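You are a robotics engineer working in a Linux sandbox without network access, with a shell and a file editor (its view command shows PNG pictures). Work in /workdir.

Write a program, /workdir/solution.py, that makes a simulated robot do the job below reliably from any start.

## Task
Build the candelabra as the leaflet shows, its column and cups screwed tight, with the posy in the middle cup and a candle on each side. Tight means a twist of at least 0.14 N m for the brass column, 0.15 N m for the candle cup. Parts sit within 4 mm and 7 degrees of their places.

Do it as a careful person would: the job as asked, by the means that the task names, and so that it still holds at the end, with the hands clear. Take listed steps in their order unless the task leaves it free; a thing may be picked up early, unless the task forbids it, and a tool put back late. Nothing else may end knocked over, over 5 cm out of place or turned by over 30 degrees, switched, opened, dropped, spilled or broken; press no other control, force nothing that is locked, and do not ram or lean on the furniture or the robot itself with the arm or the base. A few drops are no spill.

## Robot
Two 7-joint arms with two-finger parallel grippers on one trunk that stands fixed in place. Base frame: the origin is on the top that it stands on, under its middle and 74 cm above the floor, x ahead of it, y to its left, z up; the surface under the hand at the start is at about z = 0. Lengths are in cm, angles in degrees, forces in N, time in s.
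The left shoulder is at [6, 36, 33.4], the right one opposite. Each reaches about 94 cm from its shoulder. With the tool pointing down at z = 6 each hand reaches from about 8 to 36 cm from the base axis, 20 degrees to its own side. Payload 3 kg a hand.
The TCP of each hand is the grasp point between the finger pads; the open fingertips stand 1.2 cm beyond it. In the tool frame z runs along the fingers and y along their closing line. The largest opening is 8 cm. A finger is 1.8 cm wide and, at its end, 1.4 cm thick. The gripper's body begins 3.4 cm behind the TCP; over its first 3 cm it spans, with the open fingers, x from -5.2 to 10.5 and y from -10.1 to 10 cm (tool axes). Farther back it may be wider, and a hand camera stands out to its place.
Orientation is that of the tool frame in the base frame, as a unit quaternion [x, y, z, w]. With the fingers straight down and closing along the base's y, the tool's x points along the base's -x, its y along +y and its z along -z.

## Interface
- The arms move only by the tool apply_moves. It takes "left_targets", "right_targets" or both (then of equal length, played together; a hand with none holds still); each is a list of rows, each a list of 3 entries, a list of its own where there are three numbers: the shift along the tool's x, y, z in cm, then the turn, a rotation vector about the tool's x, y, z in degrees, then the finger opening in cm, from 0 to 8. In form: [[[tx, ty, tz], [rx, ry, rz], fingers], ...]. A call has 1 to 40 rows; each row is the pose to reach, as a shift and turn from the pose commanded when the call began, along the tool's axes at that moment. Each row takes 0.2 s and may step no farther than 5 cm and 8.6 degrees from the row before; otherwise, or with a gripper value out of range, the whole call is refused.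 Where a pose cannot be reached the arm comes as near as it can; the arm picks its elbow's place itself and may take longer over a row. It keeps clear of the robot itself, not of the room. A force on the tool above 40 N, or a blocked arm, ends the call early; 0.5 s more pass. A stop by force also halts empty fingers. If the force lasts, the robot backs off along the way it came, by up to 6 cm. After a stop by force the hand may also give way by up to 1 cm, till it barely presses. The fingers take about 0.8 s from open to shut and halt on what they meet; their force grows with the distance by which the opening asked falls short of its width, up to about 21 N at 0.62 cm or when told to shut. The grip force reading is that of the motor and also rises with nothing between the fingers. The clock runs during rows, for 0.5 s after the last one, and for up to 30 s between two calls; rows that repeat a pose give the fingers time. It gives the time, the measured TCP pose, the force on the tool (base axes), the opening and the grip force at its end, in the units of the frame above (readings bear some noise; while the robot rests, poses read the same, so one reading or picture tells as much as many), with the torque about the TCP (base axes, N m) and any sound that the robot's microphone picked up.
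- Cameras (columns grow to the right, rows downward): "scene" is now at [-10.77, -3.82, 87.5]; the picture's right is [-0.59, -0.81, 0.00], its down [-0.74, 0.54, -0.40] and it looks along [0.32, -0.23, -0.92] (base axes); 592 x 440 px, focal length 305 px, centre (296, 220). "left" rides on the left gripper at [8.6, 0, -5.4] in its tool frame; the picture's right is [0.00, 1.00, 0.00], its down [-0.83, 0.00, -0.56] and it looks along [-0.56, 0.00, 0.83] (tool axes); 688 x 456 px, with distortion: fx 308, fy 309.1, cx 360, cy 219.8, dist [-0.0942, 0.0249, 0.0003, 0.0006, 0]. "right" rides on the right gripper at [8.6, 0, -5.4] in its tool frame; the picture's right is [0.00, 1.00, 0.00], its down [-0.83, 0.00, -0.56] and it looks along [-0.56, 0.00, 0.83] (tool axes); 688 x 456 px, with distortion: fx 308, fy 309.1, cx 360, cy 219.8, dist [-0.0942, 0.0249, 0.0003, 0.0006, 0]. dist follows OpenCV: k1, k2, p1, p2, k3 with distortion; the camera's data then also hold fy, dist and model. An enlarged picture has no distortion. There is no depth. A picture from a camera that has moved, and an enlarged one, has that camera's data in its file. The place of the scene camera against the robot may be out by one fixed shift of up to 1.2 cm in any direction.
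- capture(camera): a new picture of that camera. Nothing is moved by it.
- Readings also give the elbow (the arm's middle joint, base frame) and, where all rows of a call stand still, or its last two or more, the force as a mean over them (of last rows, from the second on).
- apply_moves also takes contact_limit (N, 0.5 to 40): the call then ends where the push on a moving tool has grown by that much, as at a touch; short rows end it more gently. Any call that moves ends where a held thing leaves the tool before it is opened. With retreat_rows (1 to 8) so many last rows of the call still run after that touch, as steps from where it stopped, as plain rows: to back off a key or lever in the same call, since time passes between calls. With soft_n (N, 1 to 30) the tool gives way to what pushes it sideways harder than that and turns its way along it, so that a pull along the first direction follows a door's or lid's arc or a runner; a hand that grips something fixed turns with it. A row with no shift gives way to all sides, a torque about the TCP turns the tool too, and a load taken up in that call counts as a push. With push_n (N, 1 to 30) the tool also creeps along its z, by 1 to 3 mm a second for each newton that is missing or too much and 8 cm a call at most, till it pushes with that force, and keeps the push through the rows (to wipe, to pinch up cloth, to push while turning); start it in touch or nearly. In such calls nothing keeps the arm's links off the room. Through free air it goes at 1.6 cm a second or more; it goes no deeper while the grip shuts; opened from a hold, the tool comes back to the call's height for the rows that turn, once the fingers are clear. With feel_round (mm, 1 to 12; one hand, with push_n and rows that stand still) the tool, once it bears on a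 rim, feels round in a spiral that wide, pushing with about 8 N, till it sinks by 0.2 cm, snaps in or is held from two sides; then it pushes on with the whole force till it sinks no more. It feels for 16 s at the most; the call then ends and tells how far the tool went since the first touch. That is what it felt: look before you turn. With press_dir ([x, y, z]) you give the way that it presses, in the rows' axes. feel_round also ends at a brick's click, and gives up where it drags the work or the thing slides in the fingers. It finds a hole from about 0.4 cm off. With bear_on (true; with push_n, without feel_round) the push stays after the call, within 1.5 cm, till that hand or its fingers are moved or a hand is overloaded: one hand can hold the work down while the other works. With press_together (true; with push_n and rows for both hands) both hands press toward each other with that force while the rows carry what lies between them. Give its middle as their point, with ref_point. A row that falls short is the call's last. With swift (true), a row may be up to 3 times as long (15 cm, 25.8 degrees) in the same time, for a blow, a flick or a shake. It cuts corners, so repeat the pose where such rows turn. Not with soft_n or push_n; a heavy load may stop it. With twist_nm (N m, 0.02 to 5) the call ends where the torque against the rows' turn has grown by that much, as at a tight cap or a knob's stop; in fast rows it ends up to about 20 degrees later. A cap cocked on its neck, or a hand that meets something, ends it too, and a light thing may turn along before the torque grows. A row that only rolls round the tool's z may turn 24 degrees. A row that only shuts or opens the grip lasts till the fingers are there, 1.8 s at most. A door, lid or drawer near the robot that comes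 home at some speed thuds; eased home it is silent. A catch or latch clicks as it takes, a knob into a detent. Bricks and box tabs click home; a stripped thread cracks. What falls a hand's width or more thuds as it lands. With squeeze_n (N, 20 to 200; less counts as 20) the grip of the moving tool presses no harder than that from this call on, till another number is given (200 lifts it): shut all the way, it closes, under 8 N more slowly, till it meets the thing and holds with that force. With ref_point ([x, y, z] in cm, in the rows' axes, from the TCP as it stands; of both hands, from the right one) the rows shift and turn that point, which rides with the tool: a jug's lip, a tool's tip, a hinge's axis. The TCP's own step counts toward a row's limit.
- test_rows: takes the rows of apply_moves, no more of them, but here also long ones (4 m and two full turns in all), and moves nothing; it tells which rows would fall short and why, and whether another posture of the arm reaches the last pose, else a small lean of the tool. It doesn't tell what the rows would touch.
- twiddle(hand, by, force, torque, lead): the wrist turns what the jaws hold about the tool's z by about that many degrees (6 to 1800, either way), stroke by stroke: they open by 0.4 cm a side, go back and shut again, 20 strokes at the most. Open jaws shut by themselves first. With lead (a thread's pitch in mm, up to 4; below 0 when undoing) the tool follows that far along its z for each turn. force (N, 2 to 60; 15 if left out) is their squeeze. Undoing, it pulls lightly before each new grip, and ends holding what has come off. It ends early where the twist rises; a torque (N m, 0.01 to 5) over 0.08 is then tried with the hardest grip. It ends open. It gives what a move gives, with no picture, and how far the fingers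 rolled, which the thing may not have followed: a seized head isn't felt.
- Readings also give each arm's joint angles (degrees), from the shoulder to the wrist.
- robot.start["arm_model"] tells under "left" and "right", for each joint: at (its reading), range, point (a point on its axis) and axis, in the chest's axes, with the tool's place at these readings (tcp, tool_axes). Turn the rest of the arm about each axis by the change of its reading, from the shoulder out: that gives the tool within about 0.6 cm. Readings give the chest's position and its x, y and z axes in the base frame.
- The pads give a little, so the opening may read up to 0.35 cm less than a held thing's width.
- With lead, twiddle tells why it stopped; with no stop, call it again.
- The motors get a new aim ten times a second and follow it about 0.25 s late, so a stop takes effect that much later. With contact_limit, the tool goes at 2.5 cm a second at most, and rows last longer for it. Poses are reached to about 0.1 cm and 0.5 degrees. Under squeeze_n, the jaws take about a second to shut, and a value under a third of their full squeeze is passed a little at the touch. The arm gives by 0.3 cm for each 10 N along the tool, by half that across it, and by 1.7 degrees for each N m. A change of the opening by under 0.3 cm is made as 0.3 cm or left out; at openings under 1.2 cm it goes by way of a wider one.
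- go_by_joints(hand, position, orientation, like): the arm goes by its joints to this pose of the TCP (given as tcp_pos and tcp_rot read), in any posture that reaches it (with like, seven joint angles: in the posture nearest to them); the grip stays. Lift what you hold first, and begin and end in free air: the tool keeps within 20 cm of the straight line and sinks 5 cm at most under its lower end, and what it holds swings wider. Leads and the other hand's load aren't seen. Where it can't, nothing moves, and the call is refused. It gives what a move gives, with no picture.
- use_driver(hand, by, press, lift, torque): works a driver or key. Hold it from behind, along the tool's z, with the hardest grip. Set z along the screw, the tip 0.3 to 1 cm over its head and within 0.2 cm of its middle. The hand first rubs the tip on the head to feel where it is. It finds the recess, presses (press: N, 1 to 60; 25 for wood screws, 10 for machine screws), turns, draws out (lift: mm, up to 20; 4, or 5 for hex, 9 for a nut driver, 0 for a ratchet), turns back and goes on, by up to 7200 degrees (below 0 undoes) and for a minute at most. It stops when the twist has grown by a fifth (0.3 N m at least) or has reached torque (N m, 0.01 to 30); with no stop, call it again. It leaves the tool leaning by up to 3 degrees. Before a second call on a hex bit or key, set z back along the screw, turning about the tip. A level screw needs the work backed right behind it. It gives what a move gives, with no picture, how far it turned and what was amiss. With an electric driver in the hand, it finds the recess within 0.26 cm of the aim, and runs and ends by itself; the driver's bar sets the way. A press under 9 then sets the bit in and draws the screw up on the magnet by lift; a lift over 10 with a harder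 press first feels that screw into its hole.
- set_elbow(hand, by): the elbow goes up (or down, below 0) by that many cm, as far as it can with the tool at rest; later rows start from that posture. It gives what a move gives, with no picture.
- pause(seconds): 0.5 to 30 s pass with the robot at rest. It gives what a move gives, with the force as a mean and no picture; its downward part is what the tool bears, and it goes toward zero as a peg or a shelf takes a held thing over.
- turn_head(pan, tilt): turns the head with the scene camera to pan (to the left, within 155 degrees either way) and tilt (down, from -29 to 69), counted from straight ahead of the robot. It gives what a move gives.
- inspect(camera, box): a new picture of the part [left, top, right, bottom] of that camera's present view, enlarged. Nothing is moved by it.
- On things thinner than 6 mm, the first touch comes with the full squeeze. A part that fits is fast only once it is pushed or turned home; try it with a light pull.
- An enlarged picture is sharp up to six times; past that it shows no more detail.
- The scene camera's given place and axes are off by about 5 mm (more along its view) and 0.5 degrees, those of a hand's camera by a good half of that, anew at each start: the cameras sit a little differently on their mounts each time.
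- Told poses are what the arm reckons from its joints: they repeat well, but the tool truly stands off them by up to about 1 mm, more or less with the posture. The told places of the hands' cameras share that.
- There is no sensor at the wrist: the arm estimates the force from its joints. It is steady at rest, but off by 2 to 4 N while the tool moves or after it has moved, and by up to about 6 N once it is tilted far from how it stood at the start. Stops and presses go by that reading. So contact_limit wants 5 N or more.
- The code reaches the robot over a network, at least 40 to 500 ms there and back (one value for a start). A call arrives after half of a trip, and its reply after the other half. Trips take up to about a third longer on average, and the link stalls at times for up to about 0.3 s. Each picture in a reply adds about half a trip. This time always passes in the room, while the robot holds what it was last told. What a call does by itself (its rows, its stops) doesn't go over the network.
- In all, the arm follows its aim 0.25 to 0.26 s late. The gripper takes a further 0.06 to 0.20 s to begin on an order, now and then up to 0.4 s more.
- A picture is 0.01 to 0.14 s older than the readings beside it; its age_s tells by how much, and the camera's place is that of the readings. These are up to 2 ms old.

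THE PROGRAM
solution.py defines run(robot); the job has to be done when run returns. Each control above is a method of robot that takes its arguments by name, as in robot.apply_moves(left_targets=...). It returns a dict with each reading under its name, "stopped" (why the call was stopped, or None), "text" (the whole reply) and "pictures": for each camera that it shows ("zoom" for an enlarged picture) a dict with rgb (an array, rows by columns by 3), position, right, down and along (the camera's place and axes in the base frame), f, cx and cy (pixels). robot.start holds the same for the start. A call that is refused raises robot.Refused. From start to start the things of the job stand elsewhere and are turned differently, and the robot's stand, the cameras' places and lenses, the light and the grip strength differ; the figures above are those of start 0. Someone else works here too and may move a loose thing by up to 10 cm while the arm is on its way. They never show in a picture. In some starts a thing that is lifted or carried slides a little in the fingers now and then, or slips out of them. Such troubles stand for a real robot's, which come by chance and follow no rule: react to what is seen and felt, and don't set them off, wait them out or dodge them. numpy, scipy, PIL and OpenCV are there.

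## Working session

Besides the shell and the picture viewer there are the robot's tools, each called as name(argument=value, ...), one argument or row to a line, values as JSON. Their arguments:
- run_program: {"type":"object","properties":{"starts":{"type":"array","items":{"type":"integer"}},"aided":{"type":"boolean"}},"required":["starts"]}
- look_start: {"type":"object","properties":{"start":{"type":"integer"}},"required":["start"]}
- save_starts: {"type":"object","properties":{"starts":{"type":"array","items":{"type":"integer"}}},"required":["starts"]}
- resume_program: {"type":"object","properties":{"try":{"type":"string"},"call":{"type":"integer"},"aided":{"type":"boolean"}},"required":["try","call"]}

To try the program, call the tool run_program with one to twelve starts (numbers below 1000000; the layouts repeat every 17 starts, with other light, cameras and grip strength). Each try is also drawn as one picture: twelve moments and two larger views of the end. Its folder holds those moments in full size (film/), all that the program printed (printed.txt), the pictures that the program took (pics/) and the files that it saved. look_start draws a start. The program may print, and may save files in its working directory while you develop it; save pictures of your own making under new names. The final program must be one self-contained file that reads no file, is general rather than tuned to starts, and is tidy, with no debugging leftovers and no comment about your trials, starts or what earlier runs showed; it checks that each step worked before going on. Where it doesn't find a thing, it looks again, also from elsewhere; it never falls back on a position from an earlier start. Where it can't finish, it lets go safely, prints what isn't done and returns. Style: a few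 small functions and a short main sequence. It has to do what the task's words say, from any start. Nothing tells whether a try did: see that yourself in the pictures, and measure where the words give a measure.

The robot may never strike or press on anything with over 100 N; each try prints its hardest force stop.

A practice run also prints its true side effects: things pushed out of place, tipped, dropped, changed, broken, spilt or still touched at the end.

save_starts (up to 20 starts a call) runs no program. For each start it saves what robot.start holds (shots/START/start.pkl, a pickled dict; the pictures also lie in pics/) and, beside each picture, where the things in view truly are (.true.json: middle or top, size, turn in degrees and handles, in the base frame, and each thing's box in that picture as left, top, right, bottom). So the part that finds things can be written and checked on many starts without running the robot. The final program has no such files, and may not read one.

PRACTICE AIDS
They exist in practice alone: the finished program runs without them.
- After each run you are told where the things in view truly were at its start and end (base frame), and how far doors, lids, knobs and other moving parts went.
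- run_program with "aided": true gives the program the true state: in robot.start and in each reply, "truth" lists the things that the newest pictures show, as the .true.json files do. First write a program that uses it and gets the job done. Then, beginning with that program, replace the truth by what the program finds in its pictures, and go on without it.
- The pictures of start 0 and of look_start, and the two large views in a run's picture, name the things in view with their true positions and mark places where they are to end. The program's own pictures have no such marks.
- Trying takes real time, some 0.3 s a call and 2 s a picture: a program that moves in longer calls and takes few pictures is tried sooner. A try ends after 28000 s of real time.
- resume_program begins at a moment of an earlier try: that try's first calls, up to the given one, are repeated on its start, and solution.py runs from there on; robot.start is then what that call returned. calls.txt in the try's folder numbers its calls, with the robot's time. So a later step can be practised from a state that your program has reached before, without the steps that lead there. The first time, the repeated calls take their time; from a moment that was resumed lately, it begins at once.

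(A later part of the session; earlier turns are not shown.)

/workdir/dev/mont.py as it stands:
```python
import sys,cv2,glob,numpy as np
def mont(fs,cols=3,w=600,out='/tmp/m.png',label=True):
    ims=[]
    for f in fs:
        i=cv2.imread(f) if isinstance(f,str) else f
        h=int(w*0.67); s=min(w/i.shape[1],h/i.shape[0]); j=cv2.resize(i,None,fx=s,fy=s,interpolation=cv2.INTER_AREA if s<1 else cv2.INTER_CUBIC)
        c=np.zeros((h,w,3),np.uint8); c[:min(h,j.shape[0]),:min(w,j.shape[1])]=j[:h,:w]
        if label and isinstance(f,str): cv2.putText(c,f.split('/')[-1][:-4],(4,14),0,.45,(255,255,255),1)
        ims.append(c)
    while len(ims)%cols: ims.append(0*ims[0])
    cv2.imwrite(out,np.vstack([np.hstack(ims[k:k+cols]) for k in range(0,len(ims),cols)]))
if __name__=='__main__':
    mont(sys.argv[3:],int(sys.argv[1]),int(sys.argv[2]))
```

View /tmp/m.png

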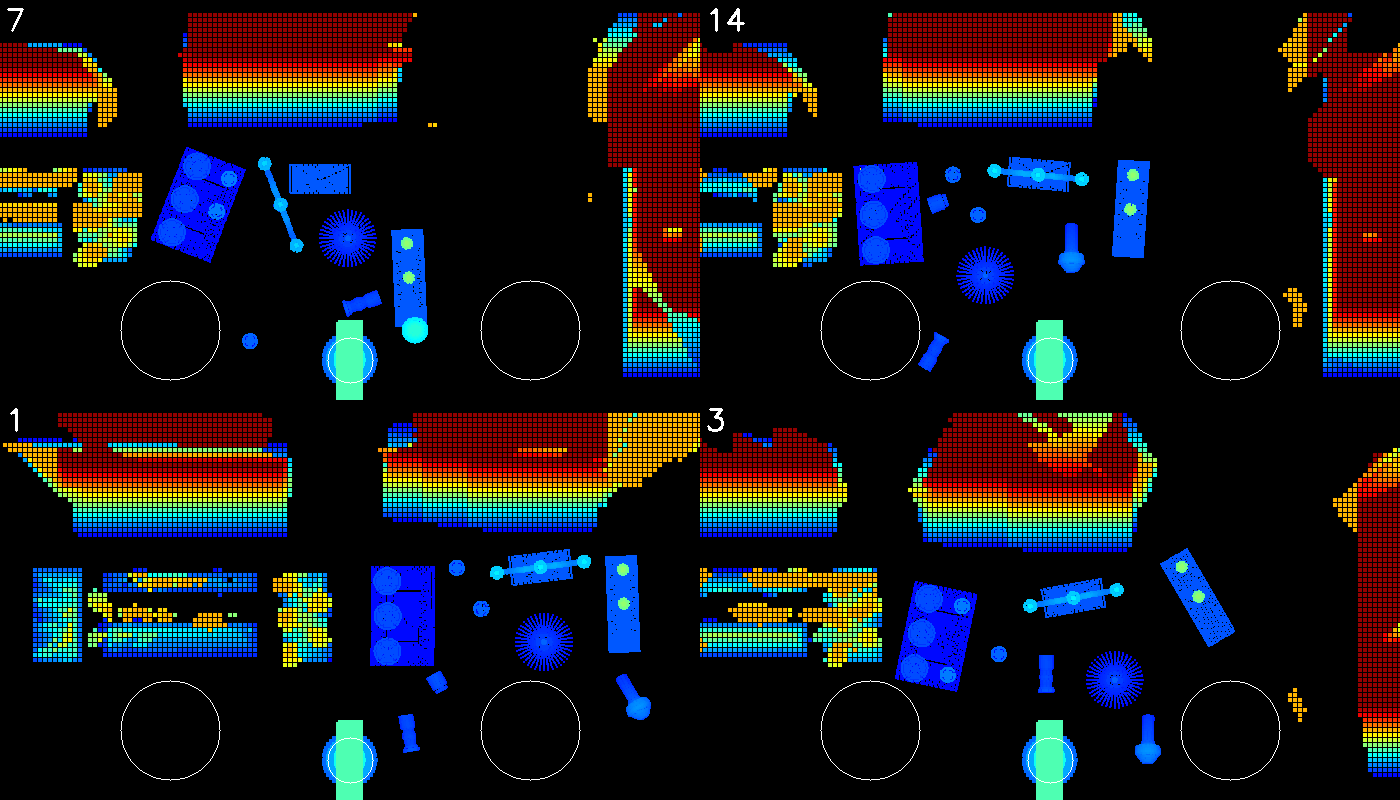

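```bash
cd /workdir; dev/lg 037_start2 200 1230 1460 stroke; dev/lg 037_start3 200 1130 1240 stroke;  dev/lg 037_start16 200 1230 1460 stroke | head -5; dev/lg 037_start4 200 1285 1700 stroke
```

```text
[ 1231] gap 2.02 2.1
[ 1237] load candle [17.08 -9.53 26.42] moved [0.01 0. 0.07] 0.2deg q 0.95 x 2.02 err [-0.02 -0.03 -0.08]
[ 1238] support cup [16.86 -9.53 15.54] moved [-0.21 0.01 -0.01] 0.6deg q 0.94 x 0.00 err [0.06 0.07 0.04]
[ 1238] load candle [17.08 -9.53 26.37] moved [0.01 0. 0.02] 0.1deg q 0.96 x 2.02 err [-0.02 -0.03 -0.13]
[ 1247] lowered -0.16 [-0.2 -1.2 1.9] row 31 (right hand): touch
[ 1250] sight candle [16.94 -9.57 21.45] moved [ 0.09 -0.03 0.31] 0.3deg q 0.67 x 0.81 err [0.04 0.03 0.35]
[ 1250] MOVE candle [ 25.5 -26.4 6.8] right lean -42 z8.4 -> 8.8 cost 6.0 cpu 251
[ 1256] look candle [ 25.07 -26.69 6.91] moved [-0.38 -0.27 0.1 ] 0.0deg q 0.64 x 0.85 err [-0.43 -0.19 -0.19]
[ 1261] gap 2.0 2.1
[ 1265] astray right [ 24. 0. -24. -0. -1. -0. 1.] None
[ 1270] load candle [12.28 7.4 26.24] moved [ 0.25 0.07 -0.11] 1.0deg q 0.83 x 2.00 err [-0.32 -0.1 -0.26]
[ 1271] support cup [12.2 7.4 15.51] moved [ 0.17 0.07 -0.04] 0.2deg q 0.96 x 0.00 err [-0.1 0. 0.01]
[ 1271] load candle [12.12 7.34 26.44] moved [0.09 0.02 0.09] 0.7deg q 0.95 x 2.00 err [-0.28 0.04 -0.16]
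[ 1281] lowered -0.32 [-0.5 -1.4 2.1] row 33 (right hand): touch
[ 1284] sight candle [12.3 7.4 21.45] moved [ 0.09 -0. 0.34] 0.6deg q 0.69 x 0.80 err [0. 0. 0.35]
[ 1338] there posy 0.0 0.58
[ 1338] there candle -8.8 0.82
[ 1338] there candle 8.8 0.81
[ 1338] survey 1338.5 []
The candelabra is built.
[ 1187] survey 1187.2 [('candle', 32.5, -29.7, 6.8, 0), ('candle', 38.4, -26.4, 6.8, 0), ('posy', 3.9, -19.8, 1.9, 78)]
[ 1187] MOVE posy [ 3.9 -19.8 1.9] right lean -56 z3.3 -> ('station', array([22.4, 7.5, 2.7])) cost 15.5 cpu 395
[ 1222] look posy [ 3.64 -19.57 1.93] moved [-0.22 0.18 -0.01] 0.4deg q 1.00 x 1.00 err [-0.06 0.03 0.03]
[ 1226] gap 5.15 2.1
Setback: the posy could not be gripped
[ 1234] MOVE posy [ 8.7 -12.8 2. ] left lean 54 z3.8 -> ('station', array([ 30.5, -33.5, 2.7])) cost 19.7 cpu 274
[ 1258] refused left [-60. -47. -3. 131. -52. 93. -33.] [-88. -77. 5. 125. -57. 93. -39.] [-92. -1. -1. 36. 0. 139. -45.] go_by_joints was refused: it found no way there; nothing moved
[ 1272] astray left [16. 2. 2. -1. -9. 12. 5.] None
[ 1283] look posy [ 8.29 -11.7 1.78] moved [-0.37 1.13 -0.17] 7.9deg q 0.60 x 0.00 err [-0.51 0.7 -0.12]
Setback: the posy is not where it was seen
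[ 1290] MOVE posy [ 7.3 -49.7 1.9] right SHOVE -> cost 1.8 cpu 341
[ 1322] look posy [ 6.71 -49.75 1.72] moved [-0.62 -0.08 -0.21] 6.1deg q 0.67 x 1.00 err [-0.49 0.25 -0.18]
[ 1335] MOVE posy [ 10.5 -51.1 1.7] right lean -56 z3.9 -> ('station', array([ 12.5, -13.4, 2.7])) cost 18.7 cpu 349
[ 1348] look posy [ 10.62 -51.34 1.71] moved [ 0.17 -0.2 -0.01] 2.3deg q 0.98 x 1.00 err [ 0.02 0.06 -0.19]
[ 1353] gap 2.01 2.1
[ 1373] load posy [ 13.04 -13.54 4.1 ] moved [ 0.04 -0.04 -0.14] 0.8deg q 1.00 x 2.01 err [-0.06 -0.04 -0.1 ]
[ 1377] lowered 0.2 [ 1.1 1.6 -1.2] row 6 (right hand): touch
[ 1378] lowered 0.18 [ 2.3 2.4 -2.6] row 4 (right hand): touch
[ 1381] MOVE posy [ 13. -13.5 1.9] left lean -62 z3.9 -> 0.0 cost 8.7 cpu 357
[ 1395] astray right [ 27. -0. -27. 1. -0. -0. 0.] None
[ 1396] astray right [ 27. -0. -27. 0. -0. -0. 0.] None
[ 1408] look posy [ 14.03 -14.64 2.03] moved [ 1.03 -1.14 0.09] 5.6deg q 0.62 x 1.00 err [ 1.03 -0.14 0.13]
[ 1411] gap 3.27 2.1
Setback: the posy could not be gripped
[ 1480] survey 1479.9 [('candle', 21.6, -61.8, 6.8, 0), ('candle', 28.2, -60.0, 6.8, 0), ('posy', 13.0, -14.7, 1.9, 78)]
[ 1480] MOVE posy [ 13. -14.7 1.9] left lean -75 z3.9 -> 0.0 cost 10.0 cpu 372
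[ 1497] astray right [ 23. -1. -22. 2. -1. -1. 0.] None
[ 1498] astray right [ 23. -1. -22. 2. -1. -1. 0.] None
[ 1508] look posy [ 13. -14.65 1.94] moved [ 0.04 0.05 -0.01] 2.0deg q 1.00 x 1.00 err [-0. -0.15 0.04]
[ 1514] gap 2.01 2.1
[ 1536] load posy [ 38.89 -25.6 25.1 ] moved [ 0.13 -0.11 0.05] 0.1deg q 1.00 x 1.98 err [ 0.09 0. -0. ]
[ 1537] support cup [ 38.87 -25.37 15.46] moved [ 0.11 0.12 -0.09] 0.4deg q 0.92 x 0.00 err [ 0.07 0.13 -0.04]
[ 1537] load posy [ 38.82 -25.54 25.08] moved [ 0.06 -0.05 0.03] 0.0deg q 0.98 x 1.98 err [ 0.12 -0.04 -0.02]
[ 1546] lowered -0.05 [ 0.2 -3.7 0. ] row 31 (left hand): touch
[ 1548] sight posy [ 38.94 -25.53 19.68] moved [ 0.07 -0.15 -0.08] 0.3deg q 0.61 x 0.96 err [ 0.14 -0.13 0.08]
[ 1548] MOVE candle [ 28.2 -60. 6.8] right lean -42 z8.4 -> -8.8 cost 5.7 cpu 378
[ 1570] look candle [ 28.25 -59.84 6.82] moved [0.02 0.13 0.01] 0.0deg q 0.63 x 0.83 err [ 0.05 0.16 -0.28]
[ 1576] gap 2.04 2.1
[ 1581] load candle [ 35.37 -33.59 26.4 ] moved [ 0.07 -0.07 0.05] 0.4deg q 0.92 x 2.01 err [ 0.07 0.01 -0.3 ]
[ 1583] support cup [ 35.18 -33.4 15.49] moved [-0.12 0.11 -0.06] 0.0deg q 0.98 x 0.00 err [ 0.08 -0. -0.01]
[ 1583] load candle [ 35.29 -37.51 26.33] moved [-0.01 0.01 -0.02] 0.1deg q 0.94 x 2.01 err [-0.01 0.09 -0.27]
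[ 1592] lowered -0.23 [-1.4 2.6 1.1] row 32 (right hand): touch
[ 1595] sight candle [ 35.26 -33.47 21.44] moved [ 0.08 -0.06 0.35] 0.5deg q 0.78 x 0.84 err [0.06 0.03 0.34]
[ 1595] MOVE candle [ 21.6 -61.8 6.8] right lean -42 z8.4 -> 8.8 cost 5.8 cpu 381
[ 1601] look candle [ 21.61 -61.6 6.81] moved [-0. 0.18 0. ] 0.0deg q 0.62 x 0.82 err [-0.09 0.2 -0.29]
[ 1606] gap 2.04 2.1
[ 1615] load candle [ 42.65 -17.56 25.97] moved [-0.04 -0.02 -0.38] 3.2deg q 0.94 x 2.04 err [-0.15 -0.06 -0.53]
[ 1616] support cup [ 42.44 -17.45 15.58] moved [-0.25 0.09 0.03] 0.4deg q 0.90 x 0.00 err [ 0.14 -0.05 0.08]
[ 1616] load candle [ 42.76 -13.49 26.48] moved [0.07 0.05 0.13] 0.2deg q 0.93 x 2.04 err [-0.04 -0.09 -0.42]
[ 1626] lowered -0.53 [2. 2.5 0. ] None
[ 1630] sight candle [ 42.64 -17.61 21.43] moved [ 0.2 -0.15 0.25] 0.3deg q 0.72 x 0.86 err [-0.06 -0.11 0.33]
[ 1686] there posy 0.0 0.44
[ 1686] there candle -8.8 0.8
[ 1686] there candle 8.8 0.79
[ 1686] survey 1685.9 []
Setback: no posy is seen
```

```bash
cd /workdir; python3 dev/tw.py 037_start4; python3 dev/tw.py 037_start16; grep -h "left the tool" runs/03[5-7]*/trace.txt | cut -c1-200; cat dev/tw.py; cat dev/sub.py
```

```text
start4 col 19 1411 L-3 L-5 L-11 L-10 L0 L-3 L21 11 6 16 23
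start4 cup 20 1449 L0 L-1 L-1 L-2 L-2 L5 6 28 10 21 14
start4 cup 29 1626 6 -11 -1 -11 -7 7 26 21 4 14 16
start4 cup 18 1409 L0 L-3 L-3 L2 L-4 L-2 L-2 L13 14 23 29
start16 col 19 1414 L7 L11 L-13 L8 L0 L-8 L11 12 17 20 21
start16 cup 17 1389 L-3 L1 L0 L2 L6 L-4 L-3 L13 L2 11 52
start16 cup 17 1389 L4 L6 L-4 L-1 L-6 L-2 L2 L1 L2 25 31
start16 cup 25 1549 L6 34 -2 17 3 14 7 2 17 8 17
[  149]   astray left [ 13.  -2.   2.  -0.   0.   5. -27.] stopped (left hand): the held thing left the tool
[  194]   astray right [-1. -0.  2.  1. -2. -3.  4.] stopped (right hand): the held thing left the tool
import sys,re,glob
for d in sorted(glob.glob('/workdir/runs/%s*'%sys.argv[1])):
    cur=None;out=[]
    for l in open(d+'/trace.txt'):
        m=re.search(r'MOVE (\w+)',l)
        if m: cur=[m.group(1),[],[]]; out.append(cur)
        m=re.search(r'stroke (\S+) twist (\S+)',l)
        if m: cur[1].append(float(m.group(1))); cur[2].append(float(m.group(2)))
    for n,a,t in out:
        if a: print(d.split('_')[-1],n[:3],len(a),'%.0f'%sum(a),' '.join(('L' if x>25 else '')+'%d'%round(100*y) for x,y in list(zip(a,t))[-11:]))
def sub(p,*pairs):
    p='/workdir/src/'+p if '/' not in p else p
    s=open(p).read()
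    for a,b in pairs:
        assert s.count(a)==1,(p,a,s.count(a))
        s=s.replace(a,b)
    open(p,'w').write(s)
def swap(p,name,new):
    "replace a top-level def"
    import re
    p='/workdir/src/'+p if '/' not in p else p; s=open(p).read()
    m=re.search(r'^def '+name+r'\(.*?(?=^\S|\Z)',s,re.S|re.M); assert m,name
    m=re.compile(r'^def '+name+r'\(.*?\n(?=\n\n\S|\Z)',re.S|re.M).search(s)
    open(p,'w').write(s[:m.start()]+new.strip('\n')+'\n'+s[m.end():] if new.strip() else s[:m.start()]+s[m.end()+2:])
```

```bash
cd /workdir; dev/lg 037_start16 170 1000 1234 ; ls runs/037_start16/pics | tail -3; grep -c . runs/037_start16/calls.txt
```

```text
[ 1004] astray left [-16. -1. 16. 1. 0. -1. -0.] None
[ 1005] astray left [-16. -1. 15. 2. 0. -1. -0.] None
[ 1010] look cup [22.36 30.34 2.53] moved [-0.04 0.32 0.03] 0.0deg q 0.98 x 0.72 err [-0.14 0.04 0.03]
[ 1016] gap 2.85 2.9
[ 1022] astray right [ 16. 0. -16. 0. -1. 0. 1.] None
[ 1044] sight cup [20.4 8.05 15.51] moved [ 0.1 -0.06 -0.04] 0.5deg q 0.94 x 0.93 err [0.1 0.05 0.01]
[ 1058] load cup [15.01 1.09 19.29] moved [ 0.01 0. -0.06] 0.3deg q 0.94 x 2.85 err [-0.09 -0.01 -0.01]
[ 1064] support dish [14.87 1.07 14.05] moved [-0.13 -0.02 -0.1 ] 0.5deg q 0.85 x 0.00 err [-0.13 -0.03 -0.05]
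[ 1064] tip [-0.02 0.02 -0.02] 0.9
[ 1064] load cup [15. 1.09 19.36] moved [ 0.01 -0. 0.01] 0.1deg q 0.98 x 2.85 err [-0.1 -0.01 0.06]
[ 1069] lowered 0.09 [-0.9 0.1 -1.2] row 10 (right hand): touch
[ 1072] sight dish [14.86 0.98 14.06] moved [ 0.02 -0.1 0.02] 0.8deg q 0.89 x 0.88 err [-0.04 -0.02 -0.04]
[ 1072] on stud [ 0.01 -0.06 0.4 ] [-0.02 -0.06 0.43]
[ 1073] sight cup [14.9 1.06 15.84] moved [ 0.06 -0.03 0.21] 0.8deg q 0.94 x 0.78 err [-0. -0.04 -0.06]
[ 1080] stroke 89.9 twist -0.03 F [2.4 0.8 0.4] [14.88 1.05 14.14] 0.8
[ 1086] stroke 90.3 twist -0.06 F [2.1 0.4 0.5] [14.86 1.09 14.15] 0.5
[ 1092] stroke 90.1 twist -0.05 F [ 0.2 -0.1 0.5] [14.97 1.06 14.12] 0.5
[ 1098] stroke 90.2 twist 0.0 F [1.1 0.5 0.3] [14.94 1.05 14.11] 0.8
[ 1104] stroke 90.2 twist -0.02 F [-0.2 0.3 0.1] [14.97 1.03 14.12] 0.5
[ 1110] stroke 90.3 twist -0.01 F [-1. 0.3 0.8] [15.06 1. 13.99] 0.3
[ 1116] stroke 90.1 twist 0.05 F [1.5 1. 0.3] [14.95 1.09 14.01] 0.5
[ 1123] stroke 90.1 twist -0.06 F [0.6 0.5 0. ] [14.94 1.07 14.06] 0.9
[ 1129] stroke 90.1 twist 0.02 F [ 1.2 -0.3 0.6] [14.95 1.04 14.01] 0.8
[ 1135] stroke 90.2 twist 0.0 F [-0.1 0.2 0.1] [15. 1.04 13.97] 0.6
[ 1141] stroke 90.2 twist 0.05 F [-0.7 1. 3.9] [14.98 1.01 13.92] 0.8
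[ 1147] stroke 90.1 twist -0.02 F [-0.6 0.3 1.1] [14.99 1.06 13.95] 0.8
[ 1153] stroke 90.2 twist 0.04 F [-0.1 0.7 1. ] [15.01 1.04 13.86] 0.4
[ 1159] stroke 90.4 twist 0.0 F [0.6 0.3 0.8] [14.86 1.1 13.84] 0.6
[ 1165] stroke 87.7 twist 0.06 F [1.8 0.8 0.2] [14.93 1.07 13.84] 0.6
[ 1171] stroke 19.4 twist 0.34 F [ 0.5 1.3 -0.9] [14.95 1.03 13.82] 0.6
[ 1176] stroke 19.9 twist -0.02 F [-1.1 -5.6 5.4] [14.9 1.17 13.81] 0.5
[ 1182] stroke 19.9 twist 0.17 F [-1.8 -0.7 3.3] [15.05 1.06 13.84] 0.6
[ 1187] stroke 20.1 twist 0.03 F [-1.4 -0.9 1.8] [15.05 1.17 13.87] 0.4
[ 1193] stroke 20.1 twist 0.14 F [-0.2 -1.2 2.1] [15.07 1.15 13.81] 0.6
[ 1198] stroke 19.9 twist 0.07 F [-1.3 1.9 2.4] [15.06 1.11 13.83] 0.4
[ 1204] stroke 19.9 twist 0.02 F [-0.2 -1.5 2.5] [15.02 1.09 13.85] 0.7
[ 1209] stroke 20.2 twist 0.17 F [-0.6 -4.1 3.6] [14.94 1.2 13.8 ] 0.6
[ 1215] stroke 19.7 twist 0.08 F [-1.2 -0.1 3.8] [15.06 1.08 13.82] 0.5
[ 1221] stroke 19.9 twist 0.17 F [ 0.2 -1.4 4.2] [14.94 1.16 13.81] 0.7
[ 1234] MOVE posy [ 8.7 -12.8 2. ] left lean 54 z3.8 -> ('station', array([ 30.5, -33.5, 2.7])) cost 19.7 cpu 274
991_zoom.png
995_zoom.json
995_zoom.png
1023
```

```bash
cd /workdir; python3 dev/tw.py 037; for r in 16 4 0; do awk '/MOVE column/{c=1} /MOVE branch/{c=0} c&&/stroke/' runs/037_start$r/trace.txt | tail -6; echo; done; grep -h "load " runs/037_start16/trace.txt | cut -c1-130
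```

```text
start0 col 17 1374 L3 L0 L3 L-1 L-1 L2 L4 L0 L12 31 34
start0 cup 17 1389 L-1 L-1 L8 L3 L-5 L-2 L1 L1 L7 24 33
start0 cup 18 1409 L-1 L3 L-1 L-3 L1 L0 L-2 L3 -1 25 30
start0 cup 16 1369 L-3 L-1 L-2 L-1 L-1 L-1 L-3 L-2 L0 L9 50
start13 col 17 1372 L0 L2 L7 L2 L1 L3 L3 L4 L13 34 35
start13 cup 17 1388 L13 L-3 L4 L3 L2 L-1 L3 L0 L3 31 32
start13 cup 18 1409 L-2 L2 L-2 L-3 L-3 L1 L-3 L9 24 25 19
start13 cup 17 1389 L-3 L1 L0 L3 L-4 L3 L-2 L-4 L4 19 46
start16 col 19 1414 L7 L11 L-13 L8 L0 L-8 L11 12 17 20 21
start16 cup 17 1389 L-3 L1 L0 L2 L6 L-4 L-3 L13 L2 11 52
start16 cup 17 1389 L4 L6 L-4 L-1 L-6 L-2 L2 L1 L2 25 31
start16 cup 25 1549 L6 34 -2 17 3 14 7 2 17 8 17
start2 col 18 1392 L2 L4 L7 L-7 L-3 L-7 L-3 L3 12 35 30
start2 cup 17 1389 L5 L0 L-3 L0 L12 L-2 L-16 L-1 L7 33 60
start2 cup 18 1409 L-4 L-3 L0 L-1 L-1 L-1 L0 L0 17 27 38
start2 cup 18 1409 L0 L-1 L-2 L-14 L-8 L1 L-1 L1 10 12 55
start3 col 18 1393 L-3 L-2 L0 L-2 L-1 L2 L-2 L3 17 27 33
start3 cup 17 1389 L4 L0 L-2 L-2 L-2 L0 L2 L-2 L7 38 47
start3 cup 18 1408 L-1 L-2 L-4 L-1 L-1 L-2 L-3 L3 13 19 36
start3 cup 17 1389 L-3 L-8 L-2 L-3 L-2 L-3 L1 L1 L9 31 40
start4 col 19 1411 L-3 L-5 L-11 L-10 L0 L-3 L21 11 6 16 23
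start4 cup 20 1449 L0 L-1 L-1 L-2 L-2 L5 6 28 10 21 14
start4 cup 29 1626 6 -11 -1 -11 -7 7 26 21 4 14 16
start4 cup 18 1409 L0 L-3 L-3 L2 L-4 L-2 L-2 L13 14 23 29
start7 col 17 1374 L5 L5 L-6 L-5 L5 L-3 L1 L-4 L15 38 33
start7 cup 17 1389 L7 L-1 L3 L-2 L1 L0 L0 L2 L4 33 46
start7 cup 17 1389 L2 L0 L0 L-1 L0 L6 L4 L9 L8 41 22
start7 cup 17 1390 L4 L1 L2 L2 L-1 L3 L6 L-7 L6 25 41
start9 col 17 1373 L-4 L1 L1 L-2 L-2 L6 L5 L3 L14 31 37
start9 cup 17 1385 L-3 L-1 L7 L5 L-6 L-2 L2 L2 L21 25 38
start9 cup 17 1389 L-3 L-1 L-4 L-2 L4 L-2 L-1 L2 L10 36 38
start9 cup 18 1409 L-1 L-2 L2 L1 L0 L1 L0 L9 4 27 37
[  396]   stroke 90.2 twist -0.08 F [ -0.8 -13.1  17.6] [15.15  1.02  2.72] 0.3
[  404]   stroke 72.9 twist 0.11 F [ -2.4 -14.8  20.1] [15.13  1.06  2.67] 0.2
[  410]   stroke 19.8 twist 0.12 F [ 4.8 -6.9 11.1] [15.09  1.07  2.62] 0.3
[  416]   stroke 19.8 twist 0.17 F [ 4.9 -4.  10.6] [15.07  1.07  2.61] 0.1
[  423]   stroke 20.0 twist 0.2 F [ 3.7 -3.9 10.5] [15.06  1.08  2.63] 0.2
[  429]   stroke 19.6 twist 0.21 F [ 2.9 -4.1  9.8] [14.99  1.11  2.62] 0.3

[  369]   stroke 89.7 twist -0.03 F [-4.9  1.8 10.2] [ 38.63 -25.51   2.72] 0.2
[  375]   stroke 80.1 twist 0.21 F [-3.8 -0.5 12.5] [ 38.63 -25.49   2.66] 0.2
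[  381]   stroke 19.3 twist 0.11 F [-3.8  2.9  5.3] [ 38.63 -25.52   2.63] 0.2
[  387]   stroke 19.5 twist 0.06 F [-2.8 -0.6  5.9] [ 38.66 -25.49   2.61] 0.2
[  393]   stroke 19.5 twist 0.16 F [-1.7  2.2  5. ] [ 38.68 -25.5    2.62] 0.2
[  398]   stroke 19.1 twist 0.23 F [-3.   0.1  6.2] [ 38.77 -25.47   2.63] 0.2

[  443]   stroke 90.3 twist 0.02 F [-3.3  1.4  7.5] [40.   -5.95  2.72] 0.2
[  451]   stroke 90.2 twist 0.04 F [-1.8  3.7  7.3] [39.98 -5.96  2.7 ] 0.2
[  460]   stroke 90.0 twist 0.0 F [-2.4  3.9  7.2] [39.99 -5.99  2.66] 0.2
[  469]   stroke 74.0 twist 0.12 F [-2.8  3.1  7.4] [39.99 -6.    2.64] 0.2
[  478]   stroke 19.6 twist 0.31 F [-3.8 -0.4  7. ] [40.   -6.02  2.58] 0.1
[  486]   stroke 19.5 twist 0.34 F [-0.9 -2.5  6.4] [39.99 -5.98  2.58] 0.1

[  201]   load column [ 31.02 -33.     3.76] moved [ 0.02 -0.    0.03] 0.4deg q 0.97 x 2.11 err [-0.08 -0.1   0.06]
[  261]   load column [31.03 -5.99  5.77] moved [ 0.03  0.01 -0.03] 0.8deg q 0.88 x 2.54 err [-0.07  0.01 -0.03]
[  290]   load column [15.05  0.67 10.03] moved [-0.08  0.01  0.03] 0.3deg q 0.90 x 2.57 err [-0.05  0.07  0.03]
[  295]   load column [15.12  0.66  9.99] moved [-0.02 -0.01 -0.01] 0.2deg q 0.89 x 2.57 err [ 0.02  0.06 -0.11]
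[  459]   load branch [15.06  1.13 16.31] moved [ 0.05 -0.02  0.08] 1.5deg q 0.69 x 2.34 err [ 0.06 -0.07 -0.09]
[  460]   load branch [19.02 -2.85 16.22] moved [ 0.    0.   -0.01] 0.1deg q 0.72 x 2.34 err [ 0.02 -0.05 -0.08]
[  515]   load dish [15.01  1.1  18.21] moved [0.02 0.   0.01] 0.0deg q 0.84 x 4.99 err [ 0.01 -0.    0.01]
[  519]   load dish [14.99 -2.9  18.18] moved [ 0.    0.   -0.02] 0.4deg q 0.96 x 4.99 err [ 0.09 -0.   -0.12]
[  554]   load dish [10.55 -6.51 18.27] moved [-0.05  0.02  0.07] 0.4deg q 0.96 x 5.03 err [ 0.05  0.09 -0.03]
[  558]   load dish [10.59 -2.53 18.19] moved [-0.    0.   -0.01] 0.1deg q 0.92 x 5.03 err [-0.01  0.07 -0.01]
[  621]   load dish [29.42 -4.51  2.89] moved [-0.08 -0.01  0.04] 0.7deg q 0.74 x 4.99 err [-0.18  0.09 -0.01]
[  643]   load dish [19.56  8.53 18.17] moved [-0.1  -0.01 -0.03] 0.7deg q 0.73 x 5.11 err [-0.14  0.03  0.07]
[  647]   load dish [19.67  8.55 18.21] moved [0.   0.01 0.01] 0.1deg q 0.72 x 5.11 err [-0.03 -0.05  0.11]
[  705]   load cup [10.44 -6.45 19.37] moved [ 0.01 -0.01  0.02] 0.2deg q 0.96 x 2.81 err [ 0.04 -0.05 -0.03]
[  710]   load cup [10.43 -6.42 19.37] moved [-0.01  0.02  0.02] 0.2deg q 0.98 x 2.81 err [0.03 0.08 0.07]
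[  872]   load cup [19.88  8.59 19.17] moved [ 0.01  0.17 -0.18] 2.1deg q 0.68 x 2.81 err [-0.02  0.19 -0.23]
[  878]   load cup [19.99  8.29 19.53] moved [ 0.12 -0.13  0.18] 1.7deg q 0.96 x 2.81 err [-0.01 -0.01  0.03]
[ 1058]   load cup [15.01  1.09 19.29] moved [ 0.01  0.   -0.06] 0.3deg q 0.94 x 2.85 err [-0.09 -0.01 -0.01]
[ 1064]   load cup [15.    1.09 19.36] moved [ 0.01 -0.    0.01] 0.1deg q 0.98 x 2.85 err [-0.1  -0.01  0.06]
[ 1450]   load posy [ 31.19 -33.     4.2 ] moved [ 0.19  0.   -0.04] 0.2deg q 0.96 x 1.99 err [-0.01 -0.1  -0.  ]
[ 1514]   load posy [14.95  0.81 25.08] moved [0.02 0.   0.03] 0.0deg q 0.73 x 1.99 err [-0.05  0.01 -0.02]
[ 1515]   load posy [14.95  0.81 25.04] moved [ 0.02 -0.   -0.01] 0.1deg q 0.71 x 1.99 err [-0.05  0.01 -0.06]
[ 1546]   load candle [10.58 -6.21 26.39] moved [0.1  0.03 0.04] 0.3deg q 0.93 x 1.99 err [-0.02 -0.01 -0.21]
[ 1547]   load candle [ 14.52 -10.23  26.37] moved [0.04 0.01 0.02] 0.1deg q 0.91 x 1.99 err [ 0.12  0.07 -0.23]
[ 1579]   load candle [21.99  7.24 26.37] moved [0.13 0.1  0.02] 1.1deg q 0.91 x 2.03 err [-0.11  0.04 -0.23]
[ 1583]   load candle [21.85 11.15 26.45] moved [-0.01 -0.    0.1 ] 1.2deg q 0.92 x 2.03 err [-0.15  0.05 -0.15]
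```

```bash
cd /workdir; dev/lg 037_start16 170 1505 1600 | grep -v load; for r in 0 2 3 4 7 9 13; do echo $r; grep -h "sight cup\|support cup" runs/037_start$r/trace.txt | cut -c1-100 | tail -7; done
```

```text
[ 1515] support cup [14.91 1.16 15.45] moved [-0.02 0.35 -0.1 ] 4.9deg q 0.60 x 0.00 err [-0.09 -0.04 -0.05]
[ 1524] lowered -0.11 [ 0.5 0.8 -0.6] row 31 (right hand): touch
[ 1527] sight posy [15.96 1. 19.12] moved [ 1.18 -0.24 -0.63] 3.5deg q 0.71 x 0.91 err [ 0.96 -0.1 -0.48]
[ 1527] MOVE candle [ 38.6 -17.9 6.8] right lean -42 z8.4 -> -8.8 cost 6.0 cpu 340
[ 1536] look candle [ 38.65 -17.95 6.81] moved [ 0.05 -0.01 0. ] 0.0deg q 0.62 x 0.83 err [-0.15 0.05 -0.29]
[ 1541] gap 1.99 2.1
[ 1547] support cup [ 9.55 -5.6 15.42] moved [-0.93 0.64 -0.13] 0.5deg q 0.92 x 0.00 err [ 0.15 0.1 -0.08]
[ 1553] lowered 1.87 [ 0.3 2.2 -1.7] row 10 (right hand): touch
[ 1558] lowered -0.09 [-0.3 1.7 -0.9] row 23 (right hand): touch
[ 1560] sight candle [ 9.6 -5.67 21.38] moved [ 0.07 -0.07 0.36] 0.3deg q 0.74 x 0.83 err [0.1 0.03 0.28]
[ 1560] MOVE candle [ 31.8 -17.6 6.8] right lean -42 z8.4 -> 8.8 cost 5.2 cpu 346
[ 1569] look candle [ 31.78 -17.62 6.81] moved [-0.07 -0.03 -0. ] 0.0deg q 0.62 x 0.83 err [-0.22 -0.02 -0.29]
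[ 1574] gap 2.03 2.1
[ 1580] support cup [20.79 8.28 15.64] moved [-1.06 1.13 0.09] 3.8deg q 0.38 x 0.00 err [0.29 0.28 0.14]
[ 1582] support cup [20.59 8.37 15.78] moved [-1.27 1.22 0.23] 4.4deg q 0.46 x 0.00 err [0.09 0.37 0.28]
[ 1583] support cup [20.72 8.27 15.71] moved [ 0.13 -0.11 -0.08] 4.9deg q 0.59 x 0.00 err [0.22 0.27 0.21]
[ 1593] lowered -0.64 [1.9 1.4 0.1] None
[ 1596] sight candle [20.69 8.2 21.46] moved [ 0. -0.05 0.15] 0.1deg q 0.78 x 0.82 err [0.19 0.2 0.36]
0
[ 1277]   sight cup [ 36.92 -14.18  15.53] moved [ 0.04  0.04 -0.02] 0.7deg q 0.92 x 0.91 err [0.02 
[ 1318]   sight cup [39.97 -6.04 15.84] moved [ 0.04 -0.04  0.23] 0.2deg q 0.98 x 0.83 err [-0.03  0
[ 1523]   support cup [40.06 -5.9  15.5 ] moved [ 0.    0.14 -0.05] 0.4deg q 0.96 x 0.00 err [-0.04 
[ 1567]   support cup [ 36.87 -14.15  15.55] moved [-0.45  0.99  0.  ] 1.2deg q 0.69 x 0.00 err [0.0
[ 1612]   support cup [43.25  1.63 16.19] moved [-1.08  0.65  0.64] 3.7deg q 0.44 x 0.00 err [ 0.05 
[ 1614]   support cup [42.96  2.95 14.93] moved [-1.37  1.98 -0.62] 2.9deg q 0.66 x 0.00 err [-0.24 
[ 1616]   support cup [43.06  2.51 15.41] moved [ 0.1  -0.44  0.48] 3.3deg q 0.62 x 0.00 err [-0.14 
2
[  587]   sight cup [18.99 -8.88 15.8 ] moved [ 0.15 -0.02  0.09] 0.9deg q 0.95 x 0.79 err [-0.01  0
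[  760]   sight cup [11.15  6.94 15.87] moved [ 0.01  0.25 -0.32] 0.5deg q 0.93 x 0.81 err [-0.05  0
[  982]   sight cup [17.15 -9.62 15.5 ] moved [-0.    0.04 -0.05] 0.3deg q 0.42 x 0.91 err [ 0.05 -0
[ 1011]   sight cup [14.61 -1.17 15.88] moved [0.04 0.06 0.22] 0.6deg q 0.99 x 0.83 err [ 0.01  0.03
[ 1208]   support cup [14.58 -1.06 15.58] moved [0.03 0.06 0.03] 0.3deg q 0.85 x 0.00 err [-0.02  0.
[ 1238]   support cup [16.86 -9.53 15.54] moved [-0.21  0.01 -0.01] 0.6deg q 0.94 x 0.00 err [0.06 0
[ 1271]   support cup [12.2   7.4  15.51] moved [ 0.17  0.07 -0.04] 0.2deg q 0.96 x 0.00 err [-0.1  
3
[  608]   sight cup [30.64 -9.89 15.8 ] moved [0.04 0.03 0.06] 0.6deg q 0.97 x 0.84 err [-0.06  0.11
[  756]   sight cup [13.76 -4.84 15.9 ] moved [-0.2   0.34 -0.26] 0.3deg q 0.97 x 0.80 err [-0.04  0
[  924]   sight cup [ 30.06 -10.84  15.53] moved [-0.28  0.17 -0.02] 0.2deg q 0.79 x 0.92 err [-0.24
[  955]   sight cup [22.   -7.66 15.9 ] moved [ 0.04 -0.03  0.18] 0.2deg q 0.99 x 0.83 err [-0.1   0
[ 1391]   support cup [ 21.35 -10.3   15.53] moved [ 0.12 -0.06 -0.02] 0.5deg q 0.88 x 0.00 err [ 0.
[ 1436]   support cup [30.   -9.78 15.51] moved [-0.02 -0.11 -0.04] 0.2deg q 0.96 x 0.00 err [-0.   
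[ 1471]   support cup [ 12.44 -10.77  15.54] moved [-0.02  0.1  -0.01] 0.1deg q 0.94 x 0.00 err [-0.
4
[  679]   sight cup [ 36.38 -34.1   15.75] moved [-0.07 -0.17  0.07] 1.2deg q 0.96 x 0.77 err [ 0.08
[  877]   sight cup [ 40.97 -16.96  15.91] moved [ 0.19  0.2  -0.21] 0.3deg q 0.99 x 0.76 err [-0.03
[ 1136]   sight cup [ 35.31 -33.55  15.51] moved [-0.14 -0.03 -0.04] 0.2deg q 0.96 x 0.83 err [ 0.01
[ 1168]   sight cup [ 38.72 -25.43  15.88] moved [-0.   -0.04  0.25] 0.2deg q 0.93 x 0.77 err [ 0.02
[ 1537]   support cup [ 38.87 -25.37  15.46] moved [ 0.11  0.12 -0.09] 0.4deg q 0.92 x 0.00 err [ 0.
[ 1583]   support cup [ 35.18 -33.4   15.49] moved [-0.12  0.11 -0.06] 0.0deg q 0.98 x 0.00 err [ 0.
[ 1616]   support cup [ 42.44 -17.45  15.58] moved [-0.25  0.09  0.03] 0.4deg q 0.90 x 0.00 err [ 0.
7
[  791]   sight cup [32.66 -2.08 15.77] moved [0.08 0.02 0.12] 0.8deg q 0.99 x 0.82 err [ 0.06  0.02
[  955]   sight cup [15.73  3.04 15.92] moved [-0.19  0.29 -0.26] 0.1deg q 0.99 x 0.79 err [-0.07  0
[ 1184]   sight cup [32.83 -3.63 15.07] moved [ 0.74 -0.51 -0.48] 0.1deg q 0.43 x 0.92 err [ 0.63 -0
[ 1211]   sight cup [24.1   0.3  15.83] moved [0.05 0.04 0.23] 0.4deg q 0.98 x 0.81 err [ 0.   -0.  
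9
[  569]   sight cup [14.34  8.02 15.62] moved [-0.14 -0.06  0.06] 1.8deg q 0.96 x 0.76 err [ 0.04  0
[  718]   sight cup [31.55 12.25 15.92] moved [ 0.3  -0.22 -0.24] 0.1deg q 0.99 x 0.75 err [-0.05  0
[  977]   sight cup [31.8  12.08 15.62] moved [0.14 0.01 0.07] 0.3deg q 0.89 x 0.88 err [0.1  0.08 0
[ 1007]   sight cup [22.99 10.27 15.87] moved [-0.02 -0.04  0.32] 0.2deg q 0.96 x 0.78 err [-0.01 -0
[ 1166]   support cup [22.89 10.33 15.47] moved [-0.02 -0.02 -0.08] 0.2deg q 0.84 x 0.00 err [-0.11 
[ 1202]   support cup [14.29  8.81 15.48] moved [ 0.07 -0.39 -0.07] 2.4deg q 0.62 x 0.00 err [-0.01 
[ 1249]   support cup [31.98 11.97 15.75] moved [ 0.6  -1.14  0.2 ] 1.8deg q 0.60 x 0.00 err [ 0.38 
13
[ 1357]   support cup [23.28  6.19 15.2 ] moved [ 0.87  0.02 -0.35] 2.2deg q 0.50 x 0.00 err [-0.42 
[ 1358]   support cup [23.4   6.47 15.36] moved [ 0.99  0.3  -0.19] 0.1deg q 0.42 x 0.00 err [-0.3  
[ 1360]   support cup [23.56  6.59 15.54] moved [ 1.15  0.41 -0.01] 4.3deg q 0.58 x 0.00 err [-0.14 
[ 1387]   support cup [24.01  6.61 15.5 ] moved [ 0.55  0.28 -0.05] 0.8deg q 0.83 x 0.00 err [-0.09 
[ 1414]   support cup [24.31  6.49 15.11] moved [ 0.29  0.12 -0.44] 1.5deg q 0.54 x 0.00 err [-0.39 
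[ 1415]   support cup [24.44  6.68 15.24] moved [ 0.41  0.31 -0.31] 0.3deg q 0.44 x 0.00 err [-0.26 
[ 1417]   support cup [24.79  6.76 15.54] moved [ 0.76  0.39 -0.01] 2.1deg q 0.73 x 0.00 err [ 0.09 
```

```bash
cd /workdir/runs; python3 ../dev/mont.py 3 560 037_start16/f158[023]_support* 037_start0/f161[26]_support* 037_start9/f1249_supp* 037_start7/f1184_sight* 037_start2/f0982_sight* 037_start16/f1527_sight* ; ls 037_start16/f158* 037_start0/f161* 037_start9/f124* 037_start7/f118* 037_start2/f098*
```

```text
037_start0/f1611_support_cup.jpg
037_start0/f1614_support_cup.jpg
037_start0/f1616_load_candle.jpg
037_start0/f1616_support_cup.jpg
037_start16/f1580_support_cup.jpg
037_start16/f1581_support_cup.jpg
037_start16/f1583_load_candle.jpg
037_start16/f1583_support_cup.jpg
037_start2/f0981_sight_cup.jpg
037_start7/f1183_sight_cup.jpg
037_start9/f1248_load_candle.jpg
037_start9/f1249_load_candle.jpg
037_start9/f1249_support_cup.jpg[ WARN:0@0.039] global loadsave.cpp:275 findDecoder imread_('037_start7/f1184_sight*'): can't open/read file: check file path/integrity
Traceback (most recent call last):
  File "/workdir/runs/../dev/mont.py", line 13, in <module>
    mont(sys.argv[3:],int(sys.argv[1]),int(sys.argv[2]))
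    ~~~~^^^^^^^^^^^^^^^^^^^^^^^^^^^^^^^^^^^^^^^^^^^^^^^^
  File "/workdir/runs/../dev/mont.py", line 6, in mont
    h=int(w*0.67); s=min(w/i.shape[1],h/i.shape[0]); j=cv2.resize(i,None,fx=s,fy=s,interpolation=cv2.INTER_AREA if s<1 else cv2.INTER_CUBIC)
                           ^^^^^^^
AttributeError: 'NoneType' object has no attribute 'shape'
```

View /tmp/m.png

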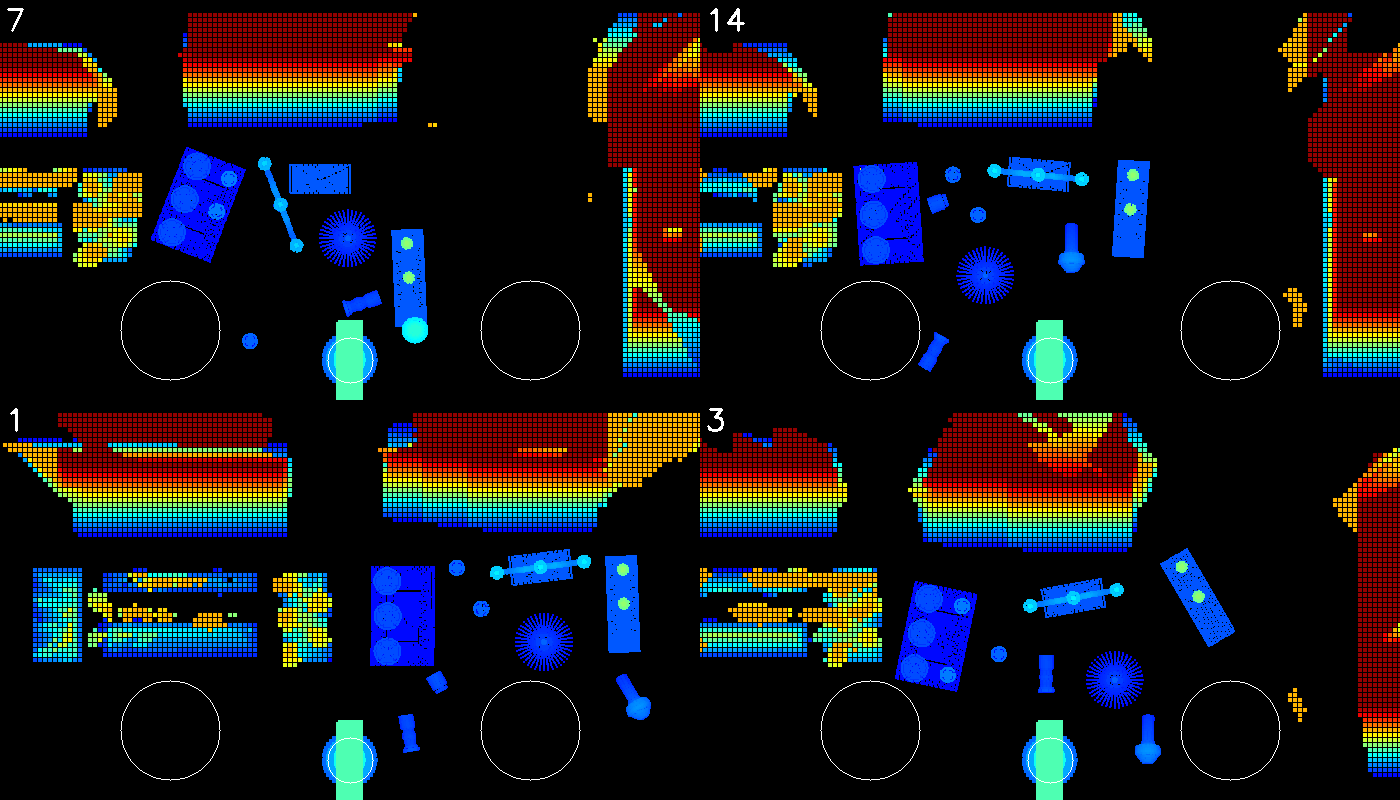

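```bash
cd /workdir/runs; python3 ../dev/mont.py 3 480 037_start16/f158[013]_support* 037_start0/f161[146]_support* 037_start9/f1249_supp* 037_start7/f1183_sight* 037_start2/f0981_sight*
```

```text
(no output)
```

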